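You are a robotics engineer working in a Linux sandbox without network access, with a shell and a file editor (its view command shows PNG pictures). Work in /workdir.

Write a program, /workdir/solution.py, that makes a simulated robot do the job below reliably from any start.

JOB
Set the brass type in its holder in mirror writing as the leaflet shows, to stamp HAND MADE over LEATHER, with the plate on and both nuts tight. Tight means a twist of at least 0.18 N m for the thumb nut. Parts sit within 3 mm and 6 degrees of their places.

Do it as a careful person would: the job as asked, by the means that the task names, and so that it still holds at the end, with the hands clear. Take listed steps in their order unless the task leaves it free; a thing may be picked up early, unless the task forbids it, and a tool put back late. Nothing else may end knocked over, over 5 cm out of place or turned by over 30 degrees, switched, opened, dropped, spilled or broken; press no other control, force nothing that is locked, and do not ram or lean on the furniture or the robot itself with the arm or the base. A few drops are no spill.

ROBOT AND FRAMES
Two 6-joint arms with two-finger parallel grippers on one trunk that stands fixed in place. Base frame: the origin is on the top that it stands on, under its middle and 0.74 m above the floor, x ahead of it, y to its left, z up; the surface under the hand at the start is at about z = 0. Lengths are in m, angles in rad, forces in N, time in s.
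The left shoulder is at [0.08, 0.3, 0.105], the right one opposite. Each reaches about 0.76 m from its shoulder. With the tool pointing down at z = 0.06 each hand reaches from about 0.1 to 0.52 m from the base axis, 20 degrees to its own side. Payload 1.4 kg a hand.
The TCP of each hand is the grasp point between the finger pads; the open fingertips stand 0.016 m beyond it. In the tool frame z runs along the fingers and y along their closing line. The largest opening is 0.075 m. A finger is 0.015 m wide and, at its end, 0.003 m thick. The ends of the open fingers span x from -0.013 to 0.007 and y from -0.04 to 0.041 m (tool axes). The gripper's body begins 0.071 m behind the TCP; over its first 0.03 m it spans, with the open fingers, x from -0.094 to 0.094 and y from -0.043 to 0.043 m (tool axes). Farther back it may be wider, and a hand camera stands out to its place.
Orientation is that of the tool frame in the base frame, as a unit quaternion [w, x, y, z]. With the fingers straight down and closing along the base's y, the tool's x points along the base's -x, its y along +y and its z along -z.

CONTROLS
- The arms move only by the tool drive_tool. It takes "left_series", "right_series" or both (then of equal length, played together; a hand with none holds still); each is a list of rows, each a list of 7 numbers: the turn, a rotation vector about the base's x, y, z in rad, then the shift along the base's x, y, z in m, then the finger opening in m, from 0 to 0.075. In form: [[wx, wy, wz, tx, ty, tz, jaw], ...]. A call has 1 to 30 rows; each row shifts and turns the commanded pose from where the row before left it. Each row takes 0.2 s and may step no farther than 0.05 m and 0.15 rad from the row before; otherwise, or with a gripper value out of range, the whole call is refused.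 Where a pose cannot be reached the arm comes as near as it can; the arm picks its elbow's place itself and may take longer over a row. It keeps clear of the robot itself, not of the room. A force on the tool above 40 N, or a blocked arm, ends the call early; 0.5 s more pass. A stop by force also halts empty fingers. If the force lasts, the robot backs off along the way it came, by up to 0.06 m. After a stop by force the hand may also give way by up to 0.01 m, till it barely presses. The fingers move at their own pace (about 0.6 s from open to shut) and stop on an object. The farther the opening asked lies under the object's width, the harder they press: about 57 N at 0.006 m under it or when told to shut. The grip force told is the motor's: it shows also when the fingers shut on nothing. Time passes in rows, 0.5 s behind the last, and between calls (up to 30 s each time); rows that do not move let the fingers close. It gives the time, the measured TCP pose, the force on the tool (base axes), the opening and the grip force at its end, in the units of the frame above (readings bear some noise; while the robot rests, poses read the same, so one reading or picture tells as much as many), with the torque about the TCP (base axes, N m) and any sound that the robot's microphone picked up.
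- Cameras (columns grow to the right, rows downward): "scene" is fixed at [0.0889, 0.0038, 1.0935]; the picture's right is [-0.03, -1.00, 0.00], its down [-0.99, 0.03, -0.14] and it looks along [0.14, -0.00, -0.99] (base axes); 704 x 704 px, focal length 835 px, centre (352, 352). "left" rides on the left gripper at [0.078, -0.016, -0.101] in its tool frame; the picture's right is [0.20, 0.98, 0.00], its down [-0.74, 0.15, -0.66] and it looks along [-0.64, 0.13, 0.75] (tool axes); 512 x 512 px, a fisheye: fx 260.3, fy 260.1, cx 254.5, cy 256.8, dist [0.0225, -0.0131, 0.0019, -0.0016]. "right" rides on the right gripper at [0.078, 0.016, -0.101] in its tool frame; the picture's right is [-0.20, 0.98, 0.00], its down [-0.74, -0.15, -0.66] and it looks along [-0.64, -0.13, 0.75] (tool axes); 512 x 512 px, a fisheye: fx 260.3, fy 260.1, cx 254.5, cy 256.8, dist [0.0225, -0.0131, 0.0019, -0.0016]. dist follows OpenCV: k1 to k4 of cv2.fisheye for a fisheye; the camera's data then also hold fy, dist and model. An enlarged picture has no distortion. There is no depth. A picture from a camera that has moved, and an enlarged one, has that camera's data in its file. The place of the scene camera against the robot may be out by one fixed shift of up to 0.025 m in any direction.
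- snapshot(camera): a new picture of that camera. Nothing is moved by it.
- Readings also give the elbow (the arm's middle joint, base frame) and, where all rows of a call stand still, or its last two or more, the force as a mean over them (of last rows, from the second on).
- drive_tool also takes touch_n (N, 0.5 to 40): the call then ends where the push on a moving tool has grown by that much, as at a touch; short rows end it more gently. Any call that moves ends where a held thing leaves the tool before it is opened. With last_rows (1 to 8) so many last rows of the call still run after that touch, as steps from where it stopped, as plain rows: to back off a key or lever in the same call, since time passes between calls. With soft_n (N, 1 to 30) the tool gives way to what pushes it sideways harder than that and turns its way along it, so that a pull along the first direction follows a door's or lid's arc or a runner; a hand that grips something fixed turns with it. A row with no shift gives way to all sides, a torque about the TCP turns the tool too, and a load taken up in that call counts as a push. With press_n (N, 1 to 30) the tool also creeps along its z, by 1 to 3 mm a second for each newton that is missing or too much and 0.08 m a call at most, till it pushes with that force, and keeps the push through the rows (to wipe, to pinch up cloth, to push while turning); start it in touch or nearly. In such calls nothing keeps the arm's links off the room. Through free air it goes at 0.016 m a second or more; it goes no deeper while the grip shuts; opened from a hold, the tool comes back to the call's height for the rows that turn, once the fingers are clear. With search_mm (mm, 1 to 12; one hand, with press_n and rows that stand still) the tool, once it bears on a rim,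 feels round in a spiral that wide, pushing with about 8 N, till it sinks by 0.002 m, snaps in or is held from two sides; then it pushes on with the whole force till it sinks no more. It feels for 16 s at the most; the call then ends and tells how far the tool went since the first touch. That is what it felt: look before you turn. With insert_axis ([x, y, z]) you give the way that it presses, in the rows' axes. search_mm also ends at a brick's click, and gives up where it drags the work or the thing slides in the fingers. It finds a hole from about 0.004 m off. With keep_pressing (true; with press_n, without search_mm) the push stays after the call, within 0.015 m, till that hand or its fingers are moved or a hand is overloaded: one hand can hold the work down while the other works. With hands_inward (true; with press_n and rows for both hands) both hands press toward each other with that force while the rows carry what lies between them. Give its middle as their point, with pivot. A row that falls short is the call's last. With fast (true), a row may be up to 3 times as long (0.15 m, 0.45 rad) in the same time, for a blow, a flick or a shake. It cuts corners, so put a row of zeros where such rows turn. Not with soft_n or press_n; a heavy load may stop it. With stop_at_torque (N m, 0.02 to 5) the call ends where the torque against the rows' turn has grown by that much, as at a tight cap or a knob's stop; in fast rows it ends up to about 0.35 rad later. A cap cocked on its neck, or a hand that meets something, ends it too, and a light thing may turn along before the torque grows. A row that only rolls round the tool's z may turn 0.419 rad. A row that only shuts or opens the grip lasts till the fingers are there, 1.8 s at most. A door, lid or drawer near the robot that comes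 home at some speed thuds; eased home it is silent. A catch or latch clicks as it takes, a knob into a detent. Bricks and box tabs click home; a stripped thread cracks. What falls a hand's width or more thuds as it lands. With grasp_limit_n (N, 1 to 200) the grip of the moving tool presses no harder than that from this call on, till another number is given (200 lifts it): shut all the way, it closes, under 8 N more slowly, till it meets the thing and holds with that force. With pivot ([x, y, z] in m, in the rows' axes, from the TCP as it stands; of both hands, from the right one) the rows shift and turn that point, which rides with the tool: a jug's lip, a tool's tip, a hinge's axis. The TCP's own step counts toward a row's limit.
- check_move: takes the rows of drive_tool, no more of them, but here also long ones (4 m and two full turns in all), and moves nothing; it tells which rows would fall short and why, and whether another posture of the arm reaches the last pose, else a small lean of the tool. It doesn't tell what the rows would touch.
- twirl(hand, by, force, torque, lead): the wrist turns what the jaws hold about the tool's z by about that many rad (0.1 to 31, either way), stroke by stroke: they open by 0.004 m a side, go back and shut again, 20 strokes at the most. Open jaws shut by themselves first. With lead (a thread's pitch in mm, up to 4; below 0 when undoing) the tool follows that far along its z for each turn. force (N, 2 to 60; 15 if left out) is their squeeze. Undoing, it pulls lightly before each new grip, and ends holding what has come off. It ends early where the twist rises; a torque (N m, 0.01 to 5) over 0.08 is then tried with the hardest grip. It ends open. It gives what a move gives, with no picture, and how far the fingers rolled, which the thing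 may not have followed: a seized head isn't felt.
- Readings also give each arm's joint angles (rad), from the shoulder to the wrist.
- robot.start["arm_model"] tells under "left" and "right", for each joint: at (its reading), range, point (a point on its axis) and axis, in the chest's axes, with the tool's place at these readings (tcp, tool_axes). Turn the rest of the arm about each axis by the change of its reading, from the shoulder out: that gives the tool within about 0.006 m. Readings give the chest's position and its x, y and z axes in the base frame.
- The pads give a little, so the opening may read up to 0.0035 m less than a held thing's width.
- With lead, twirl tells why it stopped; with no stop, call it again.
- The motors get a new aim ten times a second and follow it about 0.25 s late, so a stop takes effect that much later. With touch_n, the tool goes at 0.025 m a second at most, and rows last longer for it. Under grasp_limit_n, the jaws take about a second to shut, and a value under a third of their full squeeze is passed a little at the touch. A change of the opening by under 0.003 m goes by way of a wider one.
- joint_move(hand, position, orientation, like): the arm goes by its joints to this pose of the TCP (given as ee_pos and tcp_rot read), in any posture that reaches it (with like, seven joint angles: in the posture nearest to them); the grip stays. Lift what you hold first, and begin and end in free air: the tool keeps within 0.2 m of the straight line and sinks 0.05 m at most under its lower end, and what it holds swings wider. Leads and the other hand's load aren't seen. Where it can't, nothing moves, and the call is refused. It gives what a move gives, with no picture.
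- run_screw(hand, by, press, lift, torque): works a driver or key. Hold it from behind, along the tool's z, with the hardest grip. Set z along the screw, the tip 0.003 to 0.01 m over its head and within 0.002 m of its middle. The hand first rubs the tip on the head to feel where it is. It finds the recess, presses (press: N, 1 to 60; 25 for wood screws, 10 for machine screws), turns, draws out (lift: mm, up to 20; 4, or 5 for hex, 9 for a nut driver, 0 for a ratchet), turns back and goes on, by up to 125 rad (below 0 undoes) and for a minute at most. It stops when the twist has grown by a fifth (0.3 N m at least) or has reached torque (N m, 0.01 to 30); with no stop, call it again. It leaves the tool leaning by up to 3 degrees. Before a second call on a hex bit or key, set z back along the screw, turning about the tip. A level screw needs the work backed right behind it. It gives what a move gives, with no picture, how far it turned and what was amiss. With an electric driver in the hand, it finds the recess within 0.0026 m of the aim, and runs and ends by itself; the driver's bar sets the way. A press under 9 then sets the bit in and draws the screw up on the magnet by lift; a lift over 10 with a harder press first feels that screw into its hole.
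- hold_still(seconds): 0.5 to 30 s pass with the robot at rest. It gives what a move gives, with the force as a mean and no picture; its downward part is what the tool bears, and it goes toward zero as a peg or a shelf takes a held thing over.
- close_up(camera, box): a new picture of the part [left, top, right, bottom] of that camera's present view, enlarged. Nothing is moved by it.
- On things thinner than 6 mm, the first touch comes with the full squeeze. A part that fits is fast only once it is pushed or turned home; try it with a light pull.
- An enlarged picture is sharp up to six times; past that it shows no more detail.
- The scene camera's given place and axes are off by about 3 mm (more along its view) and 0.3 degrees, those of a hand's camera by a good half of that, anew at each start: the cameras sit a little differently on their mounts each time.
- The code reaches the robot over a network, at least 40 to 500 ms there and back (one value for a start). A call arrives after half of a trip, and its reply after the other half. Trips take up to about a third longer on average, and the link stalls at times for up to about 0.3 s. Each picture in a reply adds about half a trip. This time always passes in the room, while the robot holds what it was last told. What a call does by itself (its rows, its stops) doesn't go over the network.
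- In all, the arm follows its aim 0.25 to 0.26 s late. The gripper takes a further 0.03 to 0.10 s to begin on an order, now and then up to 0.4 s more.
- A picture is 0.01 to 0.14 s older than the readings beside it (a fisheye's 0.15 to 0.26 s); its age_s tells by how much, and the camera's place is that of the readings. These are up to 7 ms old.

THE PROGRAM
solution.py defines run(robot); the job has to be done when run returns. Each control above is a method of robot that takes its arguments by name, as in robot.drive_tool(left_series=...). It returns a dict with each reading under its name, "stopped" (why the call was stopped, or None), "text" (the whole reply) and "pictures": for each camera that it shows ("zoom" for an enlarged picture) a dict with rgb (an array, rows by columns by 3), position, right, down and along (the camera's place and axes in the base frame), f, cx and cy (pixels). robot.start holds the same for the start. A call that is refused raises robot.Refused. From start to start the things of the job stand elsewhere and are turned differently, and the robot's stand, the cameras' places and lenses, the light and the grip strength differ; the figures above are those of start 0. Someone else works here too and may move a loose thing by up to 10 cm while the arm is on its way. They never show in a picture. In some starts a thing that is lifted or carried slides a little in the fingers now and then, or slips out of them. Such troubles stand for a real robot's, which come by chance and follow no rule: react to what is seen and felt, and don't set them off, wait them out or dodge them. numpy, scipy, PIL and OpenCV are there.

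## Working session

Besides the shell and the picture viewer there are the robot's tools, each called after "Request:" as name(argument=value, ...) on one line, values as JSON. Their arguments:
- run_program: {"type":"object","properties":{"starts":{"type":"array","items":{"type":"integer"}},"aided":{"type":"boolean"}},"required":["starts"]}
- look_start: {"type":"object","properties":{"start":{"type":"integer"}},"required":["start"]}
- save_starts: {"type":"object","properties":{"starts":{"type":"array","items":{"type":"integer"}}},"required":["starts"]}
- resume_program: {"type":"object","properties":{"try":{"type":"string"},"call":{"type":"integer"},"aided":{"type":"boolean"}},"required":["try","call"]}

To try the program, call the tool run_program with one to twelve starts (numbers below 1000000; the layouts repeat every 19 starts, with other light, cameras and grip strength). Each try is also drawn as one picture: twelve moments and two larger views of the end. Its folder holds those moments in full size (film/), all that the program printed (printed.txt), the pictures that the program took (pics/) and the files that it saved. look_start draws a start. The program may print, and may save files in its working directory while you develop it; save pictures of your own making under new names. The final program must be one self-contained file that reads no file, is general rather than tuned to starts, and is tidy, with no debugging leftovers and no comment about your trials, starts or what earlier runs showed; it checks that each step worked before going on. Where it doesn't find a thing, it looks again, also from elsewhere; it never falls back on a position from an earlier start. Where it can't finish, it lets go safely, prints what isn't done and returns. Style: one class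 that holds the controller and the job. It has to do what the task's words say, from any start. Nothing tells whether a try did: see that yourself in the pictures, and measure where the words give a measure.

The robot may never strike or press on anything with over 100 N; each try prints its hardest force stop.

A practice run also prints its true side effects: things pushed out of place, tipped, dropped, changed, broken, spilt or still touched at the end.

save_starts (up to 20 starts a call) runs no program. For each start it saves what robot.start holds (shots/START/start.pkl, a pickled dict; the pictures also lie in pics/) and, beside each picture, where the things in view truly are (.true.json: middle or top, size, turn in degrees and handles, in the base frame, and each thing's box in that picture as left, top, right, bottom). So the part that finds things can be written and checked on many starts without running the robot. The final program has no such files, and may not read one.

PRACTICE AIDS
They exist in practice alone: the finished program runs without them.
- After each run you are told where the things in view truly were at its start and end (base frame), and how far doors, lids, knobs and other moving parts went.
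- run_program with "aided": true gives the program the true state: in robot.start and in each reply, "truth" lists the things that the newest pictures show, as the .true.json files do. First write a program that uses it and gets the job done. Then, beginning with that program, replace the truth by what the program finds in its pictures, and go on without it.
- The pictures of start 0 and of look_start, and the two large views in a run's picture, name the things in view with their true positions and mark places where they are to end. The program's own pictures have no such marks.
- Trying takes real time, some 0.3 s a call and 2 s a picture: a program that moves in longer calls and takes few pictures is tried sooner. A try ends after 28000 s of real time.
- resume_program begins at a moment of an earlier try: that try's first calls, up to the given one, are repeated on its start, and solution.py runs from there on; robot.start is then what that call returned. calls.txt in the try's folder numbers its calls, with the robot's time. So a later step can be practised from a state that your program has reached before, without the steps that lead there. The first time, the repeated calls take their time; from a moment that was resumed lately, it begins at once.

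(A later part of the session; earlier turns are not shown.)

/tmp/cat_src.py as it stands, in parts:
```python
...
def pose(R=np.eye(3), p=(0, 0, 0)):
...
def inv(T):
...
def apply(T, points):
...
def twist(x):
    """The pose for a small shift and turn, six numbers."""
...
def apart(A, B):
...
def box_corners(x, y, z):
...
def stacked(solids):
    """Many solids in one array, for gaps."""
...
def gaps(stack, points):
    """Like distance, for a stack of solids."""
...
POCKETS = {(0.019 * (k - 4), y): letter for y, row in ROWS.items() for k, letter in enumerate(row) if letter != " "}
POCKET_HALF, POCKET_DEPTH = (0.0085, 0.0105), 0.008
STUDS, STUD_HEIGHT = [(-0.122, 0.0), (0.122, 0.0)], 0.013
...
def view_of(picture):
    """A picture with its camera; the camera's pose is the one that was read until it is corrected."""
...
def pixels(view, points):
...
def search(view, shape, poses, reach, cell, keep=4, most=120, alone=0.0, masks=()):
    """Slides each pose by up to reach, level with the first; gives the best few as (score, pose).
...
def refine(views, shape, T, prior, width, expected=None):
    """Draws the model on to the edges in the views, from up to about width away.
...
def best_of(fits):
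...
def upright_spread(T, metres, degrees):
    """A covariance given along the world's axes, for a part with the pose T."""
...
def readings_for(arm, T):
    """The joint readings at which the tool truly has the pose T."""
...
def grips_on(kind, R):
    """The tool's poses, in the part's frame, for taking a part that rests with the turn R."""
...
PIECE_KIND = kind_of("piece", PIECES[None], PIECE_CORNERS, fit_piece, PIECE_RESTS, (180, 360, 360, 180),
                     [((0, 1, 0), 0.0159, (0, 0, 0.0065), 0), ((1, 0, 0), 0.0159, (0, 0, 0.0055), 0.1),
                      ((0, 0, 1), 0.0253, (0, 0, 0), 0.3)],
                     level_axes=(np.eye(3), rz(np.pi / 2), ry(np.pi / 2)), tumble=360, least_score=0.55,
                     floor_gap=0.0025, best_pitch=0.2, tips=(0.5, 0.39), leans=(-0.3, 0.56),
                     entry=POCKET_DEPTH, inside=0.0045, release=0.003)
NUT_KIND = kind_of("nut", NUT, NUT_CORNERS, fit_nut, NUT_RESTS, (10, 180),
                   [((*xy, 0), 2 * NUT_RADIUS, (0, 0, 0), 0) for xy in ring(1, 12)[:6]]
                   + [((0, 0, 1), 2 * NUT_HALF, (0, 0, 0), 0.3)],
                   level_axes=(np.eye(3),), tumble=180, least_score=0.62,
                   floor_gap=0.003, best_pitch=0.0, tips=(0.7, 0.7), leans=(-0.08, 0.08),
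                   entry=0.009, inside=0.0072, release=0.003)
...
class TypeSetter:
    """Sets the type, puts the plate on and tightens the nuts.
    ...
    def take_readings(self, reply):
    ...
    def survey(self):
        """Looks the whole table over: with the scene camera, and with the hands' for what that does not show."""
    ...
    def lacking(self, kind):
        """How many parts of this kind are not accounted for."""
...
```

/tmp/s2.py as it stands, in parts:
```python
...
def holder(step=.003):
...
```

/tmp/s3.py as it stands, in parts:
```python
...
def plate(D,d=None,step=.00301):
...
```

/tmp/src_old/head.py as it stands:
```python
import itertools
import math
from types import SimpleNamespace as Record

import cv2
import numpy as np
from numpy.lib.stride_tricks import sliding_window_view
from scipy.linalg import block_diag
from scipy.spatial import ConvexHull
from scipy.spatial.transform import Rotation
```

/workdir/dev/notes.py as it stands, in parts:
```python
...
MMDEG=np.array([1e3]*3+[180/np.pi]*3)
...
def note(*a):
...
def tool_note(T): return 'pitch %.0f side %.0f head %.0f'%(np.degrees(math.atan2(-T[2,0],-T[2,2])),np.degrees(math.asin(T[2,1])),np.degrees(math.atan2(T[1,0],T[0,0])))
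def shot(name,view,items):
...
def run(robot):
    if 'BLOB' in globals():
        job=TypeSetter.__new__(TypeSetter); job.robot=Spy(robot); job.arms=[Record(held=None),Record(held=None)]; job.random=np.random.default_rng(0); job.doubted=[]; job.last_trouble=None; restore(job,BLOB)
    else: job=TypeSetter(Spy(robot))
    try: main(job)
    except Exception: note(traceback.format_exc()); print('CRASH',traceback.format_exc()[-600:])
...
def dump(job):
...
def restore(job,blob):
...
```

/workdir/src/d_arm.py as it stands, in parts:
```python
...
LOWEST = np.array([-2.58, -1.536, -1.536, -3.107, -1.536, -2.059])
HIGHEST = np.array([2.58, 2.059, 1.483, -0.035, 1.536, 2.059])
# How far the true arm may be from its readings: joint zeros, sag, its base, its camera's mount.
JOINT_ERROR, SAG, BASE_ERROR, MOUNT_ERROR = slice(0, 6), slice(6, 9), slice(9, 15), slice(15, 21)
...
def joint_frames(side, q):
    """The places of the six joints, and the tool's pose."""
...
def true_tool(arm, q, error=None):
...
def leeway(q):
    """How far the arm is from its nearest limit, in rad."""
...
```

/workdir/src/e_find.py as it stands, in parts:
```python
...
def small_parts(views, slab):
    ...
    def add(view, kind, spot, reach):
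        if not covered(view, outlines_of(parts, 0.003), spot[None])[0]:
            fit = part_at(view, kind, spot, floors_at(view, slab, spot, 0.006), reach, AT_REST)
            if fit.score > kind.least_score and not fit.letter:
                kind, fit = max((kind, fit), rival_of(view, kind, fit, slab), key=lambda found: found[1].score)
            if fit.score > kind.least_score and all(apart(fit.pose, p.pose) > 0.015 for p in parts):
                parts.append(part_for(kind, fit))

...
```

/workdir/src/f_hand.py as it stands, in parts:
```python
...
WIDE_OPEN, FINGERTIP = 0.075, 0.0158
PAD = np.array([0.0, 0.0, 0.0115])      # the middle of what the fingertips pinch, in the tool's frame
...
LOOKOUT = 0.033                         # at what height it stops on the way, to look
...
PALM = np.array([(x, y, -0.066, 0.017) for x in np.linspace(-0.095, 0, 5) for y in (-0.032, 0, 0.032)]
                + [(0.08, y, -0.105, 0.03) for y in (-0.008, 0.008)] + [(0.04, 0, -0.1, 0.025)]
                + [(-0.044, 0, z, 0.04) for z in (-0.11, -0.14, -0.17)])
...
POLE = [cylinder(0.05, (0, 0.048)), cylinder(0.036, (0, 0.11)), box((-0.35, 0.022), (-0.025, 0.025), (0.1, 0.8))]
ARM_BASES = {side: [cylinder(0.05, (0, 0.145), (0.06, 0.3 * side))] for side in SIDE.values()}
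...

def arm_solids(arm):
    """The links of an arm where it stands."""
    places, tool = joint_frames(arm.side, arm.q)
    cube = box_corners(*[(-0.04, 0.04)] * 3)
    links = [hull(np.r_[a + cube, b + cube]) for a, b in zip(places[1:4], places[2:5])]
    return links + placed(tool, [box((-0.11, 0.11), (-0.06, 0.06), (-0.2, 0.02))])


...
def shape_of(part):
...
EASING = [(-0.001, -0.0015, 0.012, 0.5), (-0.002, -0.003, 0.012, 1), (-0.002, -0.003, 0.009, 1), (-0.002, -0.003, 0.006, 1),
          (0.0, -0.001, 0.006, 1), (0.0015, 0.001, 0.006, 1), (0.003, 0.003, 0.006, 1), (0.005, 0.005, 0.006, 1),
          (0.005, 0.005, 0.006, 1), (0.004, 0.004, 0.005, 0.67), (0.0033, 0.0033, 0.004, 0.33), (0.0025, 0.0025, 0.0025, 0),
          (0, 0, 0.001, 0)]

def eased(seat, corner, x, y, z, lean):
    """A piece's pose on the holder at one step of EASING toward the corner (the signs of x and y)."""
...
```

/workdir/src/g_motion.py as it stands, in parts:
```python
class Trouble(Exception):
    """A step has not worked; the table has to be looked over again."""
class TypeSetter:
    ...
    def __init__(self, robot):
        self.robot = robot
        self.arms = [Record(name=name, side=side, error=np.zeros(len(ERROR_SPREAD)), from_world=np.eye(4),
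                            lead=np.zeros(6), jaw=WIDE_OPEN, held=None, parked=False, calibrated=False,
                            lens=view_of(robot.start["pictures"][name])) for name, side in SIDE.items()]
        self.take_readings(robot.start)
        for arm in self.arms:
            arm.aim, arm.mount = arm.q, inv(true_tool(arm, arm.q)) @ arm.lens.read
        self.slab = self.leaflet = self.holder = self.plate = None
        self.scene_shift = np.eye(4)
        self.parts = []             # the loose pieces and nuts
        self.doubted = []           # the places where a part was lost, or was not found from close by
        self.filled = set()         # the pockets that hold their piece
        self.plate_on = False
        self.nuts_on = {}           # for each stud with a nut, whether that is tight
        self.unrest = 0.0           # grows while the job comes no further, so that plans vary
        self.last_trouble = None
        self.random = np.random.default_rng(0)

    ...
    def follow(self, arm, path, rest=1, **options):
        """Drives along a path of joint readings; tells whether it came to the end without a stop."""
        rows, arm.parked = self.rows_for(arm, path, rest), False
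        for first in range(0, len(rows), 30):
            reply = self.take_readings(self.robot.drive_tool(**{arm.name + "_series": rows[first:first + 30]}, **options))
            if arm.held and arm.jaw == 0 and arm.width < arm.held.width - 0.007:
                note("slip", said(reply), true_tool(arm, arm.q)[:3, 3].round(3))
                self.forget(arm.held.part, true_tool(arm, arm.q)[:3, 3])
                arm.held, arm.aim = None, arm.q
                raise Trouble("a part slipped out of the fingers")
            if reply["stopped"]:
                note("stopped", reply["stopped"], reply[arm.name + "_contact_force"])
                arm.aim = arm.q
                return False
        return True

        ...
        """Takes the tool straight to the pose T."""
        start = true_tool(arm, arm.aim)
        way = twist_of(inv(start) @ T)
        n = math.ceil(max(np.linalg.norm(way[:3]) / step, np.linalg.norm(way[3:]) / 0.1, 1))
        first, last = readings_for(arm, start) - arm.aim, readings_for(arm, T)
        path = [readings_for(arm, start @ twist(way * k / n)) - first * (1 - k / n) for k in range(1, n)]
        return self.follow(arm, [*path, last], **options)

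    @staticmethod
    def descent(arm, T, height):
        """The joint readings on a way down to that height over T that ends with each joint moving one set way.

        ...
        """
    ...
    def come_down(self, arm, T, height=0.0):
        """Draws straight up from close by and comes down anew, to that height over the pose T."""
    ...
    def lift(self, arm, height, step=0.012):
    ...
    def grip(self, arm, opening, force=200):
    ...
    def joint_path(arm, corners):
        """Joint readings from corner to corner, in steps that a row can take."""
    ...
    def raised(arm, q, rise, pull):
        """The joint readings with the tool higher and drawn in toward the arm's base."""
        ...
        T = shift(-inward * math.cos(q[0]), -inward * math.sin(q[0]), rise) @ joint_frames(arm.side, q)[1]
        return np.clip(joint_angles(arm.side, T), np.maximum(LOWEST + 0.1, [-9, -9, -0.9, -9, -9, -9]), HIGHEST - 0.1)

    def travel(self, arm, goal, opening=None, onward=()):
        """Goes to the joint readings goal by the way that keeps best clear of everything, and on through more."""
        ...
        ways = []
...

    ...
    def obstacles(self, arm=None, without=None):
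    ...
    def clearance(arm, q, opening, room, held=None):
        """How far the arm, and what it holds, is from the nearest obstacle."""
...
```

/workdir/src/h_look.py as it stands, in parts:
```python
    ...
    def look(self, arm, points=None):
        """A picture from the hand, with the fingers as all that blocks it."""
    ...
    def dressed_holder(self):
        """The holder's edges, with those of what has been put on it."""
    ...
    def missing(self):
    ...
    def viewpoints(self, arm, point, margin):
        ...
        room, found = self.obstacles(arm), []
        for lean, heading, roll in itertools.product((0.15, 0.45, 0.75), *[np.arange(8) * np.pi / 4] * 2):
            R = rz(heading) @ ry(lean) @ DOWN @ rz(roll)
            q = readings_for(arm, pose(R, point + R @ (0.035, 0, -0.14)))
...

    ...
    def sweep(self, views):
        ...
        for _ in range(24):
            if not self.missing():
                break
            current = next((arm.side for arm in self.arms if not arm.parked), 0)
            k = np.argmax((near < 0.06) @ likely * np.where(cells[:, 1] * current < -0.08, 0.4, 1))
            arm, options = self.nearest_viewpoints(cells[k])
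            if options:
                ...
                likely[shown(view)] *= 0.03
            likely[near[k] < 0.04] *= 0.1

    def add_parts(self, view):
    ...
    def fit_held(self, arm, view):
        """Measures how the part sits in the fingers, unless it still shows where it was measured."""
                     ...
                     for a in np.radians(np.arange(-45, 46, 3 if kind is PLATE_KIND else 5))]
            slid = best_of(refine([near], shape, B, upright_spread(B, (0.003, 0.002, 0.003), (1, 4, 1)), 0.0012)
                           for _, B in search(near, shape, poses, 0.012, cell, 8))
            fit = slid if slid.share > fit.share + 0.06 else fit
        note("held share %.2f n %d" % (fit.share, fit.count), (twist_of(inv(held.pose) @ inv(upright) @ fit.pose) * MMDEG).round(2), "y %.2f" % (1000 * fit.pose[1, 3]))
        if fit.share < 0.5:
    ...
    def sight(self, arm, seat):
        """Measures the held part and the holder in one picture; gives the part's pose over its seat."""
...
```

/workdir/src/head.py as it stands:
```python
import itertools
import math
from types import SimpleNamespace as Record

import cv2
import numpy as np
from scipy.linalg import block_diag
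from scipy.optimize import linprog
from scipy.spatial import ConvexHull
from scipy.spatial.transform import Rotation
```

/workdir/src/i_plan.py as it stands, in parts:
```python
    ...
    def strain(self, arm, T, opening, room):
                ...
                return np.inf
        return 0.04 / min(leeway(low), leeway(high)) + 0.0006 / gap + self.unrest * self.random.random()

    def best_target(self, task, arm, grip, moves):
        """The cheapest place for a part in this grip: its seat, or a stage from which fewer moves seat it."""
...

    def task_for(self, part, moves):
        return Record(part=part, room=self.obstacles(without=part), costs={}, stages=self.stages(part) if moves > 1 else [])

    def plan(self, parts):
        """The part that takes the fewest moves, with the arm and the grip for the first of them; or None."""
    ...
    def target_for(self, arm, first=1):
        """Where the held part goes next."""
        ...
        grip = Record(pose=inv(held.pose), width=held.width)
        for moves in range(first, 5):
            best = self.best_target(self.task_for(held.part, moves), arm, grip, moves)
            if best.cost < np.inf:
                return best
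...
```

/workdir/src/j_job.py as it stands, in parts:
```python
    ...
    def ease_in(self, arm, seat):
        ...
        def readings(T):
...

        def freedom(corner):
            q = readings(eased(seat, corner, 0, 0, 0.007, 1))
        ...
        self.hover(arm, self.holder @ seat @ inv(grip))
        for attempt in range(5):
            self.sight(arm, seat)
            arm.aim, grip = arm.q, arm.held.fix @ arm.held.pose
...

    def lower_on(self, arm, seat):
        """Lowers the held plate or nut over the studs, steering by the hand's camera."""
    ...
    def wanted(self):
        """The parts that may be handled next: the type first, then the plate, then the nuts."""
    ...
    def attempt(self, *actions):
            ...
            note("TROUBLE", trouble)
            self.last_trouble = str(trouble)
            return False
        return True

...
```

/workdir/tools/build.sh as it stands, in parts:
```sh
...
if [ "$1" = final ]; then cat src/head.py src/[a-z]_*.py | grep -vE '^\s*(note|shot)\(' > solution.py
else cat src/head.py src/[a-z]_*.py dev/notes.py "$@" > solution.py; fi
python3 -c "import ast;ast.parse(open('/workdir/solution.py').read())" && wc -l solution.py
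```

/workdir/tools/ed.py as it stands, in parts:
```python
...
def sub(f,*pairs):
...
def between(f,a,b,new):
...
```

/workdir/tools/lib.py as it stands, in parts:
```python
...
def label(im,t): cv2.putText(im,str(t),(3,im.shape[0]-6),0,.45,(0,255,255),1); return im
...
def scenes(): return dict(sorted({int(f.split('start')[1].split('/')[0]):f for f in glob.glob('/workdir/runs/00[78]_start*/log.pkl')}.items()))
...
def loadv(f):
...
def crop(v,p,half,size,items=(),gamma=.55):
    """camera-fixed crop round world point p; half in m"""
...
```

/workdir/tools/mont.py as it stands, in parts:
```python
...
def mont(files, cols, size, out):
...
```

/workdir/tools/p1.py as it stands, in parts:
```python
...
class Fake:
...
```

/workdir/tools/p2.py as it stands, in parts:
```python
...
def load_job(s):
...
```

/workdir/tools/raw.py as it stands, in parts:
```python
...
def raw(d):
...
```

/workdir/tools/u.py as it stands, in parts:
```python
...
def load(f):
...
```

```bash
cd /workdir && cat > tools/p3.py <<'E'
exec(open('/workdir/tools/lib.py').read())
exec(open('/workdir/tools/p1.py').read().split('from lib import *')[1].split('for s,fn')[0])
_pf=part_for
def part_for(kind,fit,askew=False): p=_pf(kind,fit,askew); p.score=getattr(fit,'score',0); return p
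ims=[]
for s,fn in scenes().items():
    if str(s) not in sys.argv[2:]: continue
    L=pickle.load(open(fn,'rb')); job=TypeSetter(Fake(L)); job.take_readings(L['park'])
    for a in job.arms: a.parked=a.calibrated=True
    T=[]; job.sweep=lambda v:T.extend(v); t0=time.time()
    job.survey()
    pickle.dump(dict(slab=job.slab,leaflet=job.leaflet,holder=job.holder,plate=job.plate.pose,parts=[(p.kind.name,p.pose,p.letter) for p in job.parts]),open(f'/tmp/lay{s}.pkl','wb'))
    print(s,job.lacking(PIECE_KIND),job.lacking(NUT_KIND),"".join(sorted(p.letter or "?" for p in job.parts if p.kind is PIECE_KIND)),[(p.kind.name[0],round(p.score,2)) for p in job.parts if not p.letter],round(time.time()-t0),flush=True)
    def best(x): return min(T,key=lambda v:np.linalg.norm((v.low+v.high)/2-x[:2]))
    for p in job.parts:
        if not p.letter and p.score<.85: ims.append(label(crop(best(p.pose[:3,3]),p.pose[:3,3],.022,150,[(p.kind.shape,p.pose)],.8),'%d %s %.2f'%(s,p.kind.name,p.score)))
    for t in {tuple(t['centre']):t for t in L['start']['truth'][1:]+L['snap']['truth'][1:]}.values():
        c=np.array(t['centre'])
        if min(np.linalg.norm(p.pose[:2,3]-c[:2]) for p in job.parts)>.03: ims.append(label(crop(best(c),c,.035,150,[],.8),'%d MISS'%s))
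pickle.dump(ims,open('/tmp/ims%s.pkl'%sys.argv[1],'wb'))
E
cat > tools/p3.sh <<'E'
cd /workdir; (python3 tools/p3.py a 0 1 2 3 4 5 6 7 > /tmp/oa 2>&1 &  python3 tools/p3.py b 8 9 10 12 13 15 16 18 >/tmp/ob 2>&1; wait); cat /tmp/oa /tmp/ob; python3 -c "
exec(open('/workdir/tools/lib.py').read())
mont((pickle.load(open('/tmp/imsa.pkl','rb'))+pickle.load(open('/tmp/imsb.pkl','rb')))[:112],10,150,'/tmp/m.png')"
E
sh tools/p3.sh
```

```text
0 1 0 **???AAABDDEEEFKMRT [('p', 0.97), ('p', 0.93), ('p', 0.84), ('n', 0.86), ('n', 0.89)] 16
1 2 0 **????AAABDEFHKLRT [('p', 0.97), ('n', 0.91), ('p', 0.98), ('p', 0.93), ('p', 0.92), ('n', 0.88)] 18
2 0 0 **???AABDEEEFHHKLMRT [('p', 0.99), ('p', 0.91), ('p', 0.89), ('n', 0.97), ('n', 0.94)] 18
3 1 0 **???AAABDDEFHHKMNT [('p', 0.96), ('p', 0.93), ('p', 0.93), ('n', 0.84), ('n', 0.91)] 23
4 0 -1 *???AABDEEEFHHKLMNRT [('p', 0.86), ('p', 0.83), ('p', 0.8), ('n', 0.9), ('n', 0.88), ('n', 0.63)] 20
5 0 0 **?AABDDEEEFHHKLMNRT [('p', 0.93), ('n', 0.93), ('n', 0.88)] 18
6 0 0 **?AABDDEEEFHHKLMNRT [('p', 0.86), ('n', 0.92), ('n', 0.86)] 28
7 0 0 **??AABDDEEFHHKLMNRT [('p', 0.89), ('p', 0.97), ('n', 0.9), ('n', 0.93)] 20
8 0 0 **????AAABDDEEEFHKNR [('p', 0.91), ('p', 0.94), ('p', 0.87), ('p', 0.87), ('n', 0.79), ('n', 0.89)] 21
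9 -1 0 **??AAABDDEEFHHKLMNRT [('n', 0.93), ('p', 0.94), ('p', 0.59), ('n', 0.84)] 18
10 0 0 *??AAABDDEEEFHHKLMNT [('p', 0.89), ('p', 0.83), ('n', 0.89), ('n', 0.95)] 22
12 1 0 *??AAABDDEEEFHKLMNR [('p', 0.94), ('p', 0.93), ('n', 0.9), ('n', 0.91)] 21
13 1 1 **??AABDDEEFHHKLNRT [('p', 0.83), ('p', 1.0), ('n', 0.94)] 20
15 0 1 **?AAABDDEEFHHKLMNRT [('p', 0.93), ('n', 0.87)] 19
16 2 0 **??AAABDEEFKLMNRT [('p', 0.7), ('p', 0.91), ('n', 0.87), ('n', 0.87)] 21
18 0 0 **?AAABDDEEFHHKLMNRT [('p', 0.87), ('n', 0.94), ('n', 0.94)] 23
```

View /tmp/m.png

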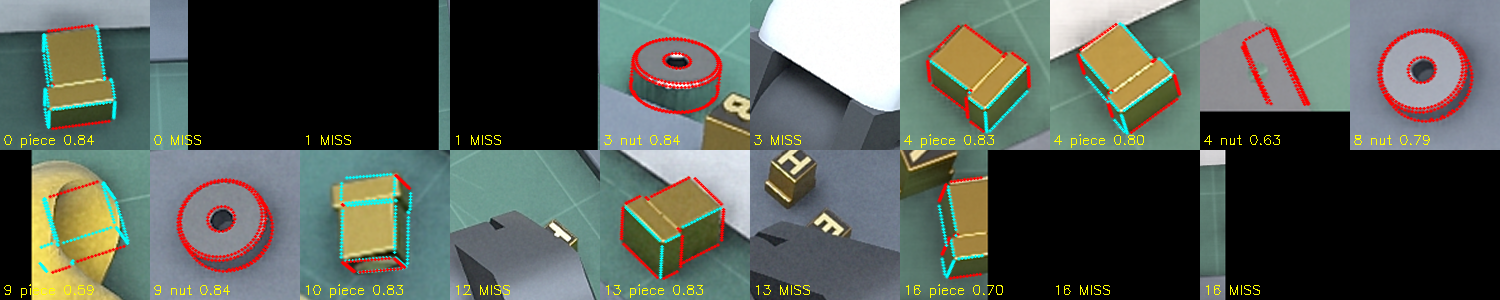

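```bash
cd /workdir && grep -n "rival_of\|NUT_FACES\|0.983e-4" src/*.py && cat tools/p2.py
```

```text
src/b_parts.py:21:OUTLINES = {letter: [np.array(o.split(), float).reshape(-1, 2) * 0.983e-4 for o in outlines]
src/b_parts.py:67:NUT_FACES = without_edges(NUT, lambda p: abs(p[:, 2]) < 0.005)
src/e_find.py:102:    faces = refine([view], NUT_FACES, fit.pose, spread(0.0003, 0.5), 0)        # glare drowns the outer rim
src/e_find.py:162:def rival_of(view, kind, fit, slab):
src/e_find.py:176:                kind, fit = max((kind, fit), rival_of(view, kind, fit, slab), key=lambda found: found[1].score)
import sys; sys.path.insert(0,'/workdir/tools')
from lib import *
def load_job(s):
    L=pickle.load(open(scenes()[s],'rb')); job=TypeSetter(Record(start=L['start'])); job.take_readings(L['park']); Y=Record(**pickle.load(open(f'/tmp/lay{s}.pkl','rb')))
    job.slab,job.leaflet,job.holder=Y.slab,Y.leaflet,Y.holder; job.plate=Record(kind=PLATE_KIND,pose=Y.plate,letter=None,on_bars=True)
    job.parts=[Record(kind=PIECE_KIND if k=='piece' else NUT_KIND,pose=T,letter=l) for k,T,l in Y.parts]
    for a in job.arms: a.parked=a.calibrated=True; a.aim=a.q
    if s==3:
        for a in job.arms: a.error[BASE_ERROR]=(-.01,.01,0,0,0,0); a.from_world=shift(.01,-.01)
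    need=list(POCKETS.values())+list('KFB')
    for p in job.parts:
        if p.letter in need: need.remove(p.letter)
    for p in job.parts: p.true=p.letter or ((need or ['K']).pop(0) if p.kind is PIECE_KIND else None)
    return job,need
if __name__=='__main__':
  for s in map(int,sys.argv[1:]):
    job,need=load_job(s); out=[]; t0=time.time(); worst=0
    for n in range(70):
        if not job.undone(): break
        t1=time.time(); w=job.wanted()
        if not w:
            if len(job.filled)<17: out.append('unseen:'+''.join(l for p,l in POCKETS.items() if p not in job.filled)); job.filled=set(POCKETS); continue
            out.append('unseen nut'); break
        plan=job.plan(w)
        if plan is None:
            out.append('NOPLAN'+str([(p.letter or p.kind.name,p.pose[:3,3].round(3).tolist(),round(np.degrees(angle(p.pose[:3,2],UP)))) for p in w]))
            if len(job.filled)<17: job.filled=set(POCKETS); job.parts=[p for p in job.parts if all(p is not x for x in w)]; continue
            if not job.plate_on: job.plate_on=True; continue
            break
        arm,part=plan.arm,plan.part
        for a in job.arms: a.parked=a is not arm; a.q=job.parking(a)
        arm.held=Record(part=part,pose=inv(plan.grip.pose),width=plan.grip.width)
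        tg=job.target_for(arm,1+(part.kind is PIECE_KIND and part.letter is None)); worst=max(worst,time.time()-t1)
        if tg is None: out.append('NOTARGET'); break
        name='!'*(plan.grip.plain is not plan.grip)+(part.letter or {'piece':'?','plate':'P','nut':'o'}[part.kind.name])
        if tg.seat is None:
            part.pose=tg.stage.pose; arm.q=readings_for(arm,shift(z=HOVER)@tg.pose@plan.grip.pose); out.append(f'{name}{arm.name[0]}>{plan.moves}')
            if part.pose[2,2]>.9: part.letter=part.true
        else:
            arm.q=readings_for(arm,shift(z=HOVER)@job.holder@tg.seat@plan.grip.pose); out.append(f'{name}{arm.name[0]}')
            if part.kind is PLATE_KIND: job.plate_on=True
            else:
                job.parts=[p for p in job.parts if p is not part]
                if part.kind is NUT_KIND: job.nuts_on[tg.place]=True
                else: job.filled.add(tg.place)
        arm.held=None
    print(s,len(out),'%.0fs worst %.0f'%(time.time()-t0,worst),' '.join(out),flush=True)
```

```bash
cd /workdir && python3 - <<'E'
exec(open('/workdir/tools/ed.py').read())
sub('src/e_find.py','''            if fit.score > kind.least_score and all(apart(fit.pose, p.pose) > 0.015 for p in parts):''','''            if fit.score > kind.least_score + 0.1 and all(apart(fit.pose, p.pose) > 0.015 for p in parts):''')
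# motion
sub('src/g_motion.py','''        self.unrest = 0.0 ''','''        self.shunned = []           # the arms and postures with which a step has failed
        self.unrest = 0.0 ''',
'''                arm.held, arm.aim = None, arm.q
                raise''','''                opening, arm.held, arm.aim = arm.held.width + 0.008, None, arm.q
                self.grip(arm, min(opening, WIDE_OPEN))
                raise''')
between('src/g_motion.py','    def travel(','    @staticmethod\n    def parking','''    def way_to(self, arm, goal):
        """The path to the joint readings goal that keeps best clear of everything."""
        room, start = self.obstacles(arm), arm.q
        width, wide_berth = arm.width if arm.held else max(arm.jaw, arm.width), 0.022 if arm.calibrated else 0.04
        at_ends = min(self.clearance(arm, q, width, room, arm.held) for q in (start, goal))

        def way(rise, pull, via=()):
            over = [self.raised(arm, q, rise, pull) for q in (start, goal)] if rise else []
            path = self.joint_path(arm, [start, *over[:1], *via, *over[1:], goal]) or [goal]
            free = np.array([self.clearance(arm, q, width, room, arm.held) for q in
                             np.r_[path, (np.r_[[start], path][:-1] + path) / 2]])
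            return Record(path=path, least=free.min(),
                          cost=100 * (np.maximum(wide_berth - free, 0) ** 2).sum() + 0.2 * rise + 0.001 * len(path))

        best = min((way(*over) for over in ((0, 0), (0.035, 0), (0.07, 0.04), (0.12, 0.1))), key=lambda way: way.cost)
        for _ in range(60):
            if best.least > min(wide_berth / 2, at_ends - 0.003):
                break
            via = np.clip((start + goal) / 2 + self.random.normal(0, 0.4, 6), *EASY_REACH)
            best = min(best, way(self.random.choice((0, 0.05)), 0, [via]), key=lambda way: way.cost)
        note("travel", arm.name, len(best.path), "least %.3f" % best.least, _)
        if best.least < min(0.0, self.clearance(arm, start, width, room, arm.held)) - 0.002:
            raise Trouble("there is no free way for the hand")
        return best.path

    def travel(self, arm, goal, opening=None, onward=()):
        """Goes to the joint readings goal, and on through more of them."""
        arm.aim, arm.jaw = arm.q, arm.jaw if opening is None else opening
        if not self.follow(arm, [*self.way_to(arm, goal), *onward]) \\
                or apart(true_tool(arm, arm.q), true_tool(arm, arm.aim)) > 0.02:
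            raise Trouble("the hand did not get where it was sent")

''')
sub('src/g_motion.py','np.maximum(LOWEST + 0.1, [-9, -9, -0.9, -9, -9, -9]), HIGHEST - 0.1)','*EASY_REACH)')
sub('src/d_arm.py','''# How far the true arm''','''EASY_REACH = np.maximum(LOWEST + 0.1, (-9, -9, -0.9, -9, -9, -9)), HIGHEST - 0.1
# How far the true arm''')
sub('src/f_hand.py','''def arm_solids(arm):''','''BODY = stacked(POLE + [s for solids in ARM_BASES.values() for s in solids])


def elbow_room(arm, q):
    """How far the hand is from the robot's body and from its own upper arm."""
    places, tool = joint_frames(arm.side, q)
    hand, radii = apply(tool, np.r_[PALM[:, :3], [PAD]]), np.r_[PALM[:, 3], 0.015]
    upper_arm = np.linalg.norm(hand[:, None] - np.linspace(places[1], places[2], 10), axis=2).min(1) - 0.03
    forearm = gaps(BODY, np.linspace(places[2], places[3], 6)).min() - 0.025
    return min((np.minimum(gaps(BODY, hand), upper_arm) - radii).min(), forearm)


def arm_solids(arm):''')
# plan
sub('src/i_plan.py','''        return 0.04 / min(leeway(low), leeway(high)) + 0.0006 / gap + self.unrest * self.random.random()
''','''        failed = sum(math.exp(-8 * ((q - high) ** 2).sum()) for other, q in self.shunned if other == arm.name)
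        return 0.04 / min(leeway(low), leeway(high)) + 0.0006 / gap + 35 * max(0.0, 0.055 - elbow_room(arm, low)) \\
            + 1.5 * failed + self.unrest * self.random.random()
''','''    def task_for(self, part, moves):
        return Record(part=part, room=self.obstacles(without=part), costs={}, stages=self.stages(part) if moves > 1 else [])
''','''    def task_for(self, part, moves, slack=0.0):
        """What planning needs to know about one part; slack is how far the fingers may brush what is there."""
        return Record(part=part, room=self.obstacles(without=part) + np.float32((0, 0, 0, slack)), costs={},
                      stages=self.stages(part) if moves > 1 else [])
''','''        for moves in range(first, 5):
            best = self.best_target(self.task_for(held.part, moves), arm, grip, moves)
''','''        for moves, slack in itertools.product(range(first, 5), (0, 0.002)):
            best = self.best_target(self.task_for(held.part, moves, slack if moves > 1 else slack / 2), arm, grip, moves)
''')
sub('src/j_job.py','''            self.last_trouble = str(trouble)
''','''            self.last_trouble = str(trouble)
            self.shunned += [(arm.name, arm.q) for arm in self.arms if not arm.parked]
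''')
between('src/j_job.py','        for attempt in range(5):\n            self.sight(arm, seat)','    def lower_on','''        for attempt in range(6):
            self.sight(arm, seat)
            arm.aim, grip, corner = arm.q, arm.held.pose, corners[attempt % len(corners)]
            self.come_down(arm, self.holder @ seat @ inv(grip), POCKET_DEPTH + 0.004)
            lag = offset()[2] - POCKET_DEPTH - 0.004
            note("over", (offset() * 1000).round(1), corner, "%.4f" % freedom(corner))
            if lag < 0.005:
                arm.aim, farther = (arm.aim + arm.q) / 2, 1 + 0.15 * attempt
                deeper = max(0.0, lag / 2) + 0.0007 * attempt
                self.follow(arm, [readings(eased(seat, corner, max(x, x * farther), max(y, y * farther),
                                                 z - deeper * (z < POCKET_DEPTH), lean)) for x, y, z, lean in EASING])
                note("eased", (offset() * 1000).round(1))
                if offset()[2] < PIECE_KIND.inside and abs(offset()[:2]).max() < 0.005:
                    return
                shot("blocked", self.look(arm, (T := true_tool(arm, arm.q) @ grip)[:3, 3] + box_corners(*[(-0.025, 0.025)] * 3)), [(shape_of(arm.held.part), T), (self.dressed_holder(), self.holder)])
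            self.lift(arm, LOOKOUT - (inv(self.holder @ seat) @ true_tool(arm, arm.aim) @ grip)[2, 3], 0.008)
        raise Trouble("a piece does not go into its pocket")

''')
sub('src/j_job.py','''        def freedom(corner):''','''        def offset():
            return (inv(self.holder @ seat) @ true_tool(arm, arm.q) @ grip)[:3, 3]

        def freedom(corner):''')
sub('src/f_hand.py','''(0.0025, 0.0025, 0.0025, 0),
          (0, 0, 0.001, 0)]''','''(0.0025, 0.0025, 0.002, 0),
          (0, 0, 0.0, 0)]''')
# looking
sub('src/h_look.py','''            slid = best_of(refine([near], shape, B, upright_spread(B, (0.003, 0.002, 0.003), (1, 4, 1)), 0.0012)
                           for _, B in search(near, shape, poses, 0.012, cell, 8))
            fit = slid if slid.share > fit.share + 0.06 else fit
''','''            slid = [refine([near], shape, B, upright_spread(B, (0.003, 0.002, 0.003), (1, 4, 1)), 0.0012)
                    for _, B in search(near, shape, poses, 0.012, cell, 8)]
            fit = max([fit, *slid], key=lambda other: (other.share - 0.06 * (other is not fit)) * other.count ** 0.25)
''','''        for lean, heading, roll in itertools.product((0.15, 0.45, 0.75), *[np.arange(8) * np.pi / 4] * 2):
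''','''        angles = np.arange(8) * np.pi / 4 + min(1.0, 5 * self.unrest) * self.random.random()
        for lean, heading, roll in itertools.product((0.15, 0.45, 0.75), angles, angles):
''','''            if not self.missing():
                break
            current = next((arm.side for arm in self.arms if not arm.parked), 0)
            k = np.argmax((near < 0.06) @ likely * np.where(cells[:, 1] * current < -0.08, 0.4, 1))
''','''            worth = (near < 0.06) @ likely
            if not self.missing() or worth.max() < 1.5 and self.wanted():
                break
            current = next((arm.side for arm in self.arms if not arm.parked), 0)
            k = np.argmax(worth * np.where(cells[:, 1] * current < -0.08, 0.4, 1))
''','''            likely[near[k] < 0.04] *= 0.1
''','''            likely *= np.interp(near[k], (0.03, 0.06, 0.08), (0.1, 0.4, 1))
''')
sub('dev/notes.py','job.doubted=[];','job.doubted=[]; job.shunned=[];')
sub('tools/p2.py','letter=l) for k,T,l','letter=l,askew=False) for k,T,l')
E
cat > /tmp/t4.py <<'E'
exec(open('/workdir/tools/lib.py').read())
exec(open('/workdir/dev/notes.py').read().split('KINDS=')[1].join(['KINDS=','']).split('_step=')[0])
import base64
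DEV=Record()
def job_at(f):
    job=TypeSetter.__new__(TypeSetter); job.arms=[Record(held=None),Record(held=None)]; job.random=np.random.default_rng(0); job.doubted=[]; job.shunned=[]; restore(job,base64.b64encode(open(f,'rb').read())); return job
E
cp /tmp/t4.py tools/jobat.py; cat > /tmp/t5.py <<'E'
exec(open('/workdir/tools/jobat.py').read())
VERB[0]=1
job=job_at('runs/022_start5/state0373.pkl'); arm=job.arms[1]
t=time.time(); plan=job.plan(job.wanted()); print(time.time()-t,plan.moves,plan.cost,tool_note(plan.part.pose@plan.grip.pose),plan.part.pose)
v,Ts=loadv('runs/022_start5/v0379_held.pkl'); H=inv(v.tool)@Ts[0]; print(H, inv(plan.grip.pose))
for nm,hp in (('meas',H),('plan',inv(plan.grip.pose))):
    arm.held=Record(part=plan.part,pose=hp,width=.0159,share=0); t=time.time(); tg=job.target_for(arm,2); print(nm,time.time()-t,tg and (tg.cost,tg.stage.rest,tg.pose[:3,3],tool_note(tg.pose@inv(hp))))
for n in (359,379,403):
    v,Ts=loadv('runs/022_start5/v%04d_held.pkl'%n); d={359:[1.03,-0.65,-4.68,0.03,41.4,0.01],379:[-1.01,3.54,-2.31,-0.24,-0.39,0.26],403:[-1.1,2.62,-2.61,-0.54,-0.27,0.27]}[n]
    arm.held=Record(part=plan.part,pose=inv(v.tool)@Ts[0]@inv(twist(np.array(d)/MMDEG)),width=.0159,share=0); job.fit_held(arm,v)
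    t=time.time(); tg=job.target_for(arm,2); print(time.time()-t,tg and (tg.cost,tg.stage.rest,tg.pose[:3,3],tool_note(tg.pose@inv(arm.held.pose))))
E
python3 /tmp/t5.py
```

```text
2.237142562866211 3 5.633175561185762 pitch 7 side -0 head 122 [[ 0.8525  0.0633  0.5188  0.4897]
 [ 0.5227 -0.103  -0.8463 -0.3568]
 [-0.0001  0.9927 -0.1209  0.0211]
 [ 0.      0.      0.      1.    ]]
[[-0.0078 -0.2488 -0.9685  0.0062]
 [ 1.     -0.0045 -0.0069 -0.001 ]
 [-0.0026 -0.9685  0.2488  0.007 ]
 [ 0.      0.      0.      1.    ]] [[ 0.     -0.241  -0.9705  0.0053]
 [ 1.      0.      0.      0.    ]
 [ 0.     -0.9705  0.241   0.0102]
 [ 0.      0.      0.      1.    ]]
meas 1.7107353210449219 (np.float64(4.367633186477825), 2, array([ 0.425 , -0.3313,  0.0212]), 'pitch 7 side -0 head 60')
plan 1.5263898372650146 (np.float64(4.5048235856071335), 2, array([ 0.425 , -0.3313,  0.0212]), 'pitch 7 side 0 head -90')
held near 0.90
held share 0.90 n 142 [-1.14 -1.48  0.72 -0.01 -0.11 -0.01] y -1.48
1.5890111923217773 (np.float64(4.983396225746775), 1, array([ 0.1945, -0.0417,  0.0078]), 'pitch 14 side 0 head -90')
held near 0.74
held share 0.88 n 156 [-1.21  2.37 -1.21 -0.06 -0.3   0.3 ] y -1.22
1.5783607959747314 (np.float64(4.766990525772615), 2, array([ 0.425 , -0.3313,  0.0212]), 'pitch 8 side -0 head 60')
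held near 0.79
held share 0.93 n 155 [-1.24  1.78 -1.57 -0.26 -0.1   0.34] y -1.23
1.5973167419433594 (np.float64(4.582231084554473), 2, array([ 0.1945, -0.0417,  0.0092]), 'pitch 14 side -0 head -90')
```

```bash
cd /workdir && sed -i "s/letter=None,on_bars=True)/letter=None,on_bars=True,askew=False)/" tools/p2.py && sed -i "s/    need=list(POCKETS/    job.parts=[p for p in job.parts if not (s==9 and p.kind is PIECE_KIND and not p.letter and abs(p.pose[1,3])>.45)]\n    need=list(POCKETS/" tools/p2.py && (timeout 560 python3 tools/p2.py 0 1 2 3 6 > /tmp/oa 2>&1 & timeout 560 python3 tools/p2.py 7 8 12 13 15 > /tmp/ob 2>&1; wait); cat /tmp/oa /tmp/ob
```

```text
0 26 20s worst 4 Ar Er Er Ar Tr *l *l Al Dl Rl Dl Mr Er ?r>3 ?r>2 Nr ?r>3 ?l>2 Hl ?r>3 ?r>2 Hr unseen:L Pr or or
1 29 35s worst 11 Er Hr Tr *r Lr Ar Dl *l Al ?l>2 Nl Rl>2 Rl Ar>2 Ar ?r>3 ?r>2 Dr ?r>3 ?r>2 Mr ?l>3 ?l>2 El unseen:EH Pl ol !ol>2 ol
2 28 33s worst 8 Dl *l Al El Ml Hr Lr Tr Er Rr Hr *l El>2 Er Ar>2 Ar ?l>3 ?r>2 Nr ?l>3 ?l>2 Al !?l>3 ?l>2 Dl Pl ol or
3 27 37s worst 9 Er Ar Hr *r Mr Hr Dr Tr Al *l Dl Nl ?r>2 Rr ?r>3 ?l>2 El ?r>3 ?l>2 El !Al>2 Ar unseen:L Pr or or>2 or
6 26 23s worst 3 Nr Er Hr Er Dl *l Ll Al *l Dl Er Tr Mr>2 Mr Rr>2 Rr Ar>2 Ar Hr>2 Hr ?r>3 ?r>2 Al Pl ol or
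7 25 19s worst 3 Al El Ml Tl Nl Rl Er Lr Ar Dl *l *l Hr Hr Dr>2 Dl ?r>3 ?r>2 Ar ?r>3 ?l>2 El Pl ol or
8 28 39s worst 5 Dl Al Dl *l *l Al Rl Nl Hl El Ar Er Er>2 Er ?r>2 Mr ?r>3 ?l>2 Tl ?r>3 ?r>2 Hr !?l>3 ?l>2 Ll Pl ol NOPLAN[('nut', [0.251, -0.177, 0.005], 0)]
12 29 35s worst 6 Ar Hr Er *r Rr Ar Er Lr Al Er>2 Er Mr>2 Mr Dl>2 Dl Dl>2 Dr Nl>2 Nl ?r>3 ?r>2 Hr ?l>3 ?r>2 Tr unseen:* Pr or or
13 25 26s worst 5 Er Nr Hr Ar Ar Lr Hr Dr Tr *l El Dl *l Rl>2 Rl ?l>3 ?r>2 Ml ?l>3 ?l>2 Al unseen:E Pr ol unseen nut
15 24 19s worst 3 Rl Al *l *l Dl Hr Tr Er Ar Mr Nl El Dl Hl Ll>2 Lr Ar>2 Ar ?r>3 ?r>2 Er Pr or unseen nut
```

```bash
cd /workdir && cat > /tmp/t6.py <<'E'
exec(open('/workdir/tools/p2.py').read().split("if __name__")[0])
job,need=load_job(8)
job.parts=[p for p in job.parts if p.kind is NUT_KIND or p.letter in ('K','F','B')]
job.filled=set(POCKETS); job.plate_on=True
for p in job.parts: print(p.letter,p.kind.name,p.pose[:3,3],apply(inv(job.slab),p.pose[:3,3]))
print(job.holder[:3,3])
nut=[p for p in job.parts if p.kind is NUT_KIND and p.pose[1,3]<-.1][0]
for stud in STUDS:
    job.nuts_on={stud:True}; pl=job.plan([nut]); print(stud,pl and (pl.moves,pl.cost,pl.arm.name))
room=job.obstacles(without=nut); R=[]
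for g in grips_on(NUT_KIND,nut.pose[:3,:3]):
    for a in job.arms:
        q=readings_for(a,nut.pose@g.pose)
        if leeway(q)>.07: R.append((round(job.clearance(a,q,g.opening,room),4),a.name,tool_note(nut.pose@g.pose)))
print(sorted(R)[::-1][:8])
L=pickle.load(open(scenes()[8],'rb')); T=[view_of(t[2]) for t in L['tiles']]; v=min(T,key=lambda v:np.linalg.norm(pixels(v,nut.pose[None,:3,3])-352))
cv2.imwrite('/tmp/m.png',crop(v,nut.pose[:3,3],.09,500,[],.8))
E
python3 /tmp/t6.py
```

```text
B piece [ 0.3445 -0.3246  0.0242] [ 0.3286 -0.0249  0.0122]
F piece [ 0.3439 -0.2288  0.0244] [ 0.2328 -0.0249  0.0124]
K piece [0.4019 0.1894 0.0244] [-0.185   0.036   0.0124]
None nut [0.358  0.1985 0.017 ] [-0.1944 -0.0078  0.005 ]
None nut [ 0.251  -0.1773  0.0051] [ 0.1807 -0.1174 -0.0069]
[0.3124 0.0039 0.029 ]
(-0.122, 0.0) None
(0.122, 0.0) None
[(-0.0039, 'right', 'pitch 0 side 0 head 90'), (-0.0039, 'right', 'pitch 0 side -0 head -120'), (-0.0039, 'right', 'pitch -0 side -0 head -90'), (-0.004, 'right', 'pitch 0 side 0 head 120'), (-0.004, 'right', 'pitch -0 side -0 head -60'), (-0.0041, 'right', 'pitch 0 side -0 head -30'), (-0.0041, 'right', 'pitch 0 side -0 head -150'), (-0.0041, 'right', 'pitch -0 side 0 head 150')]
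```

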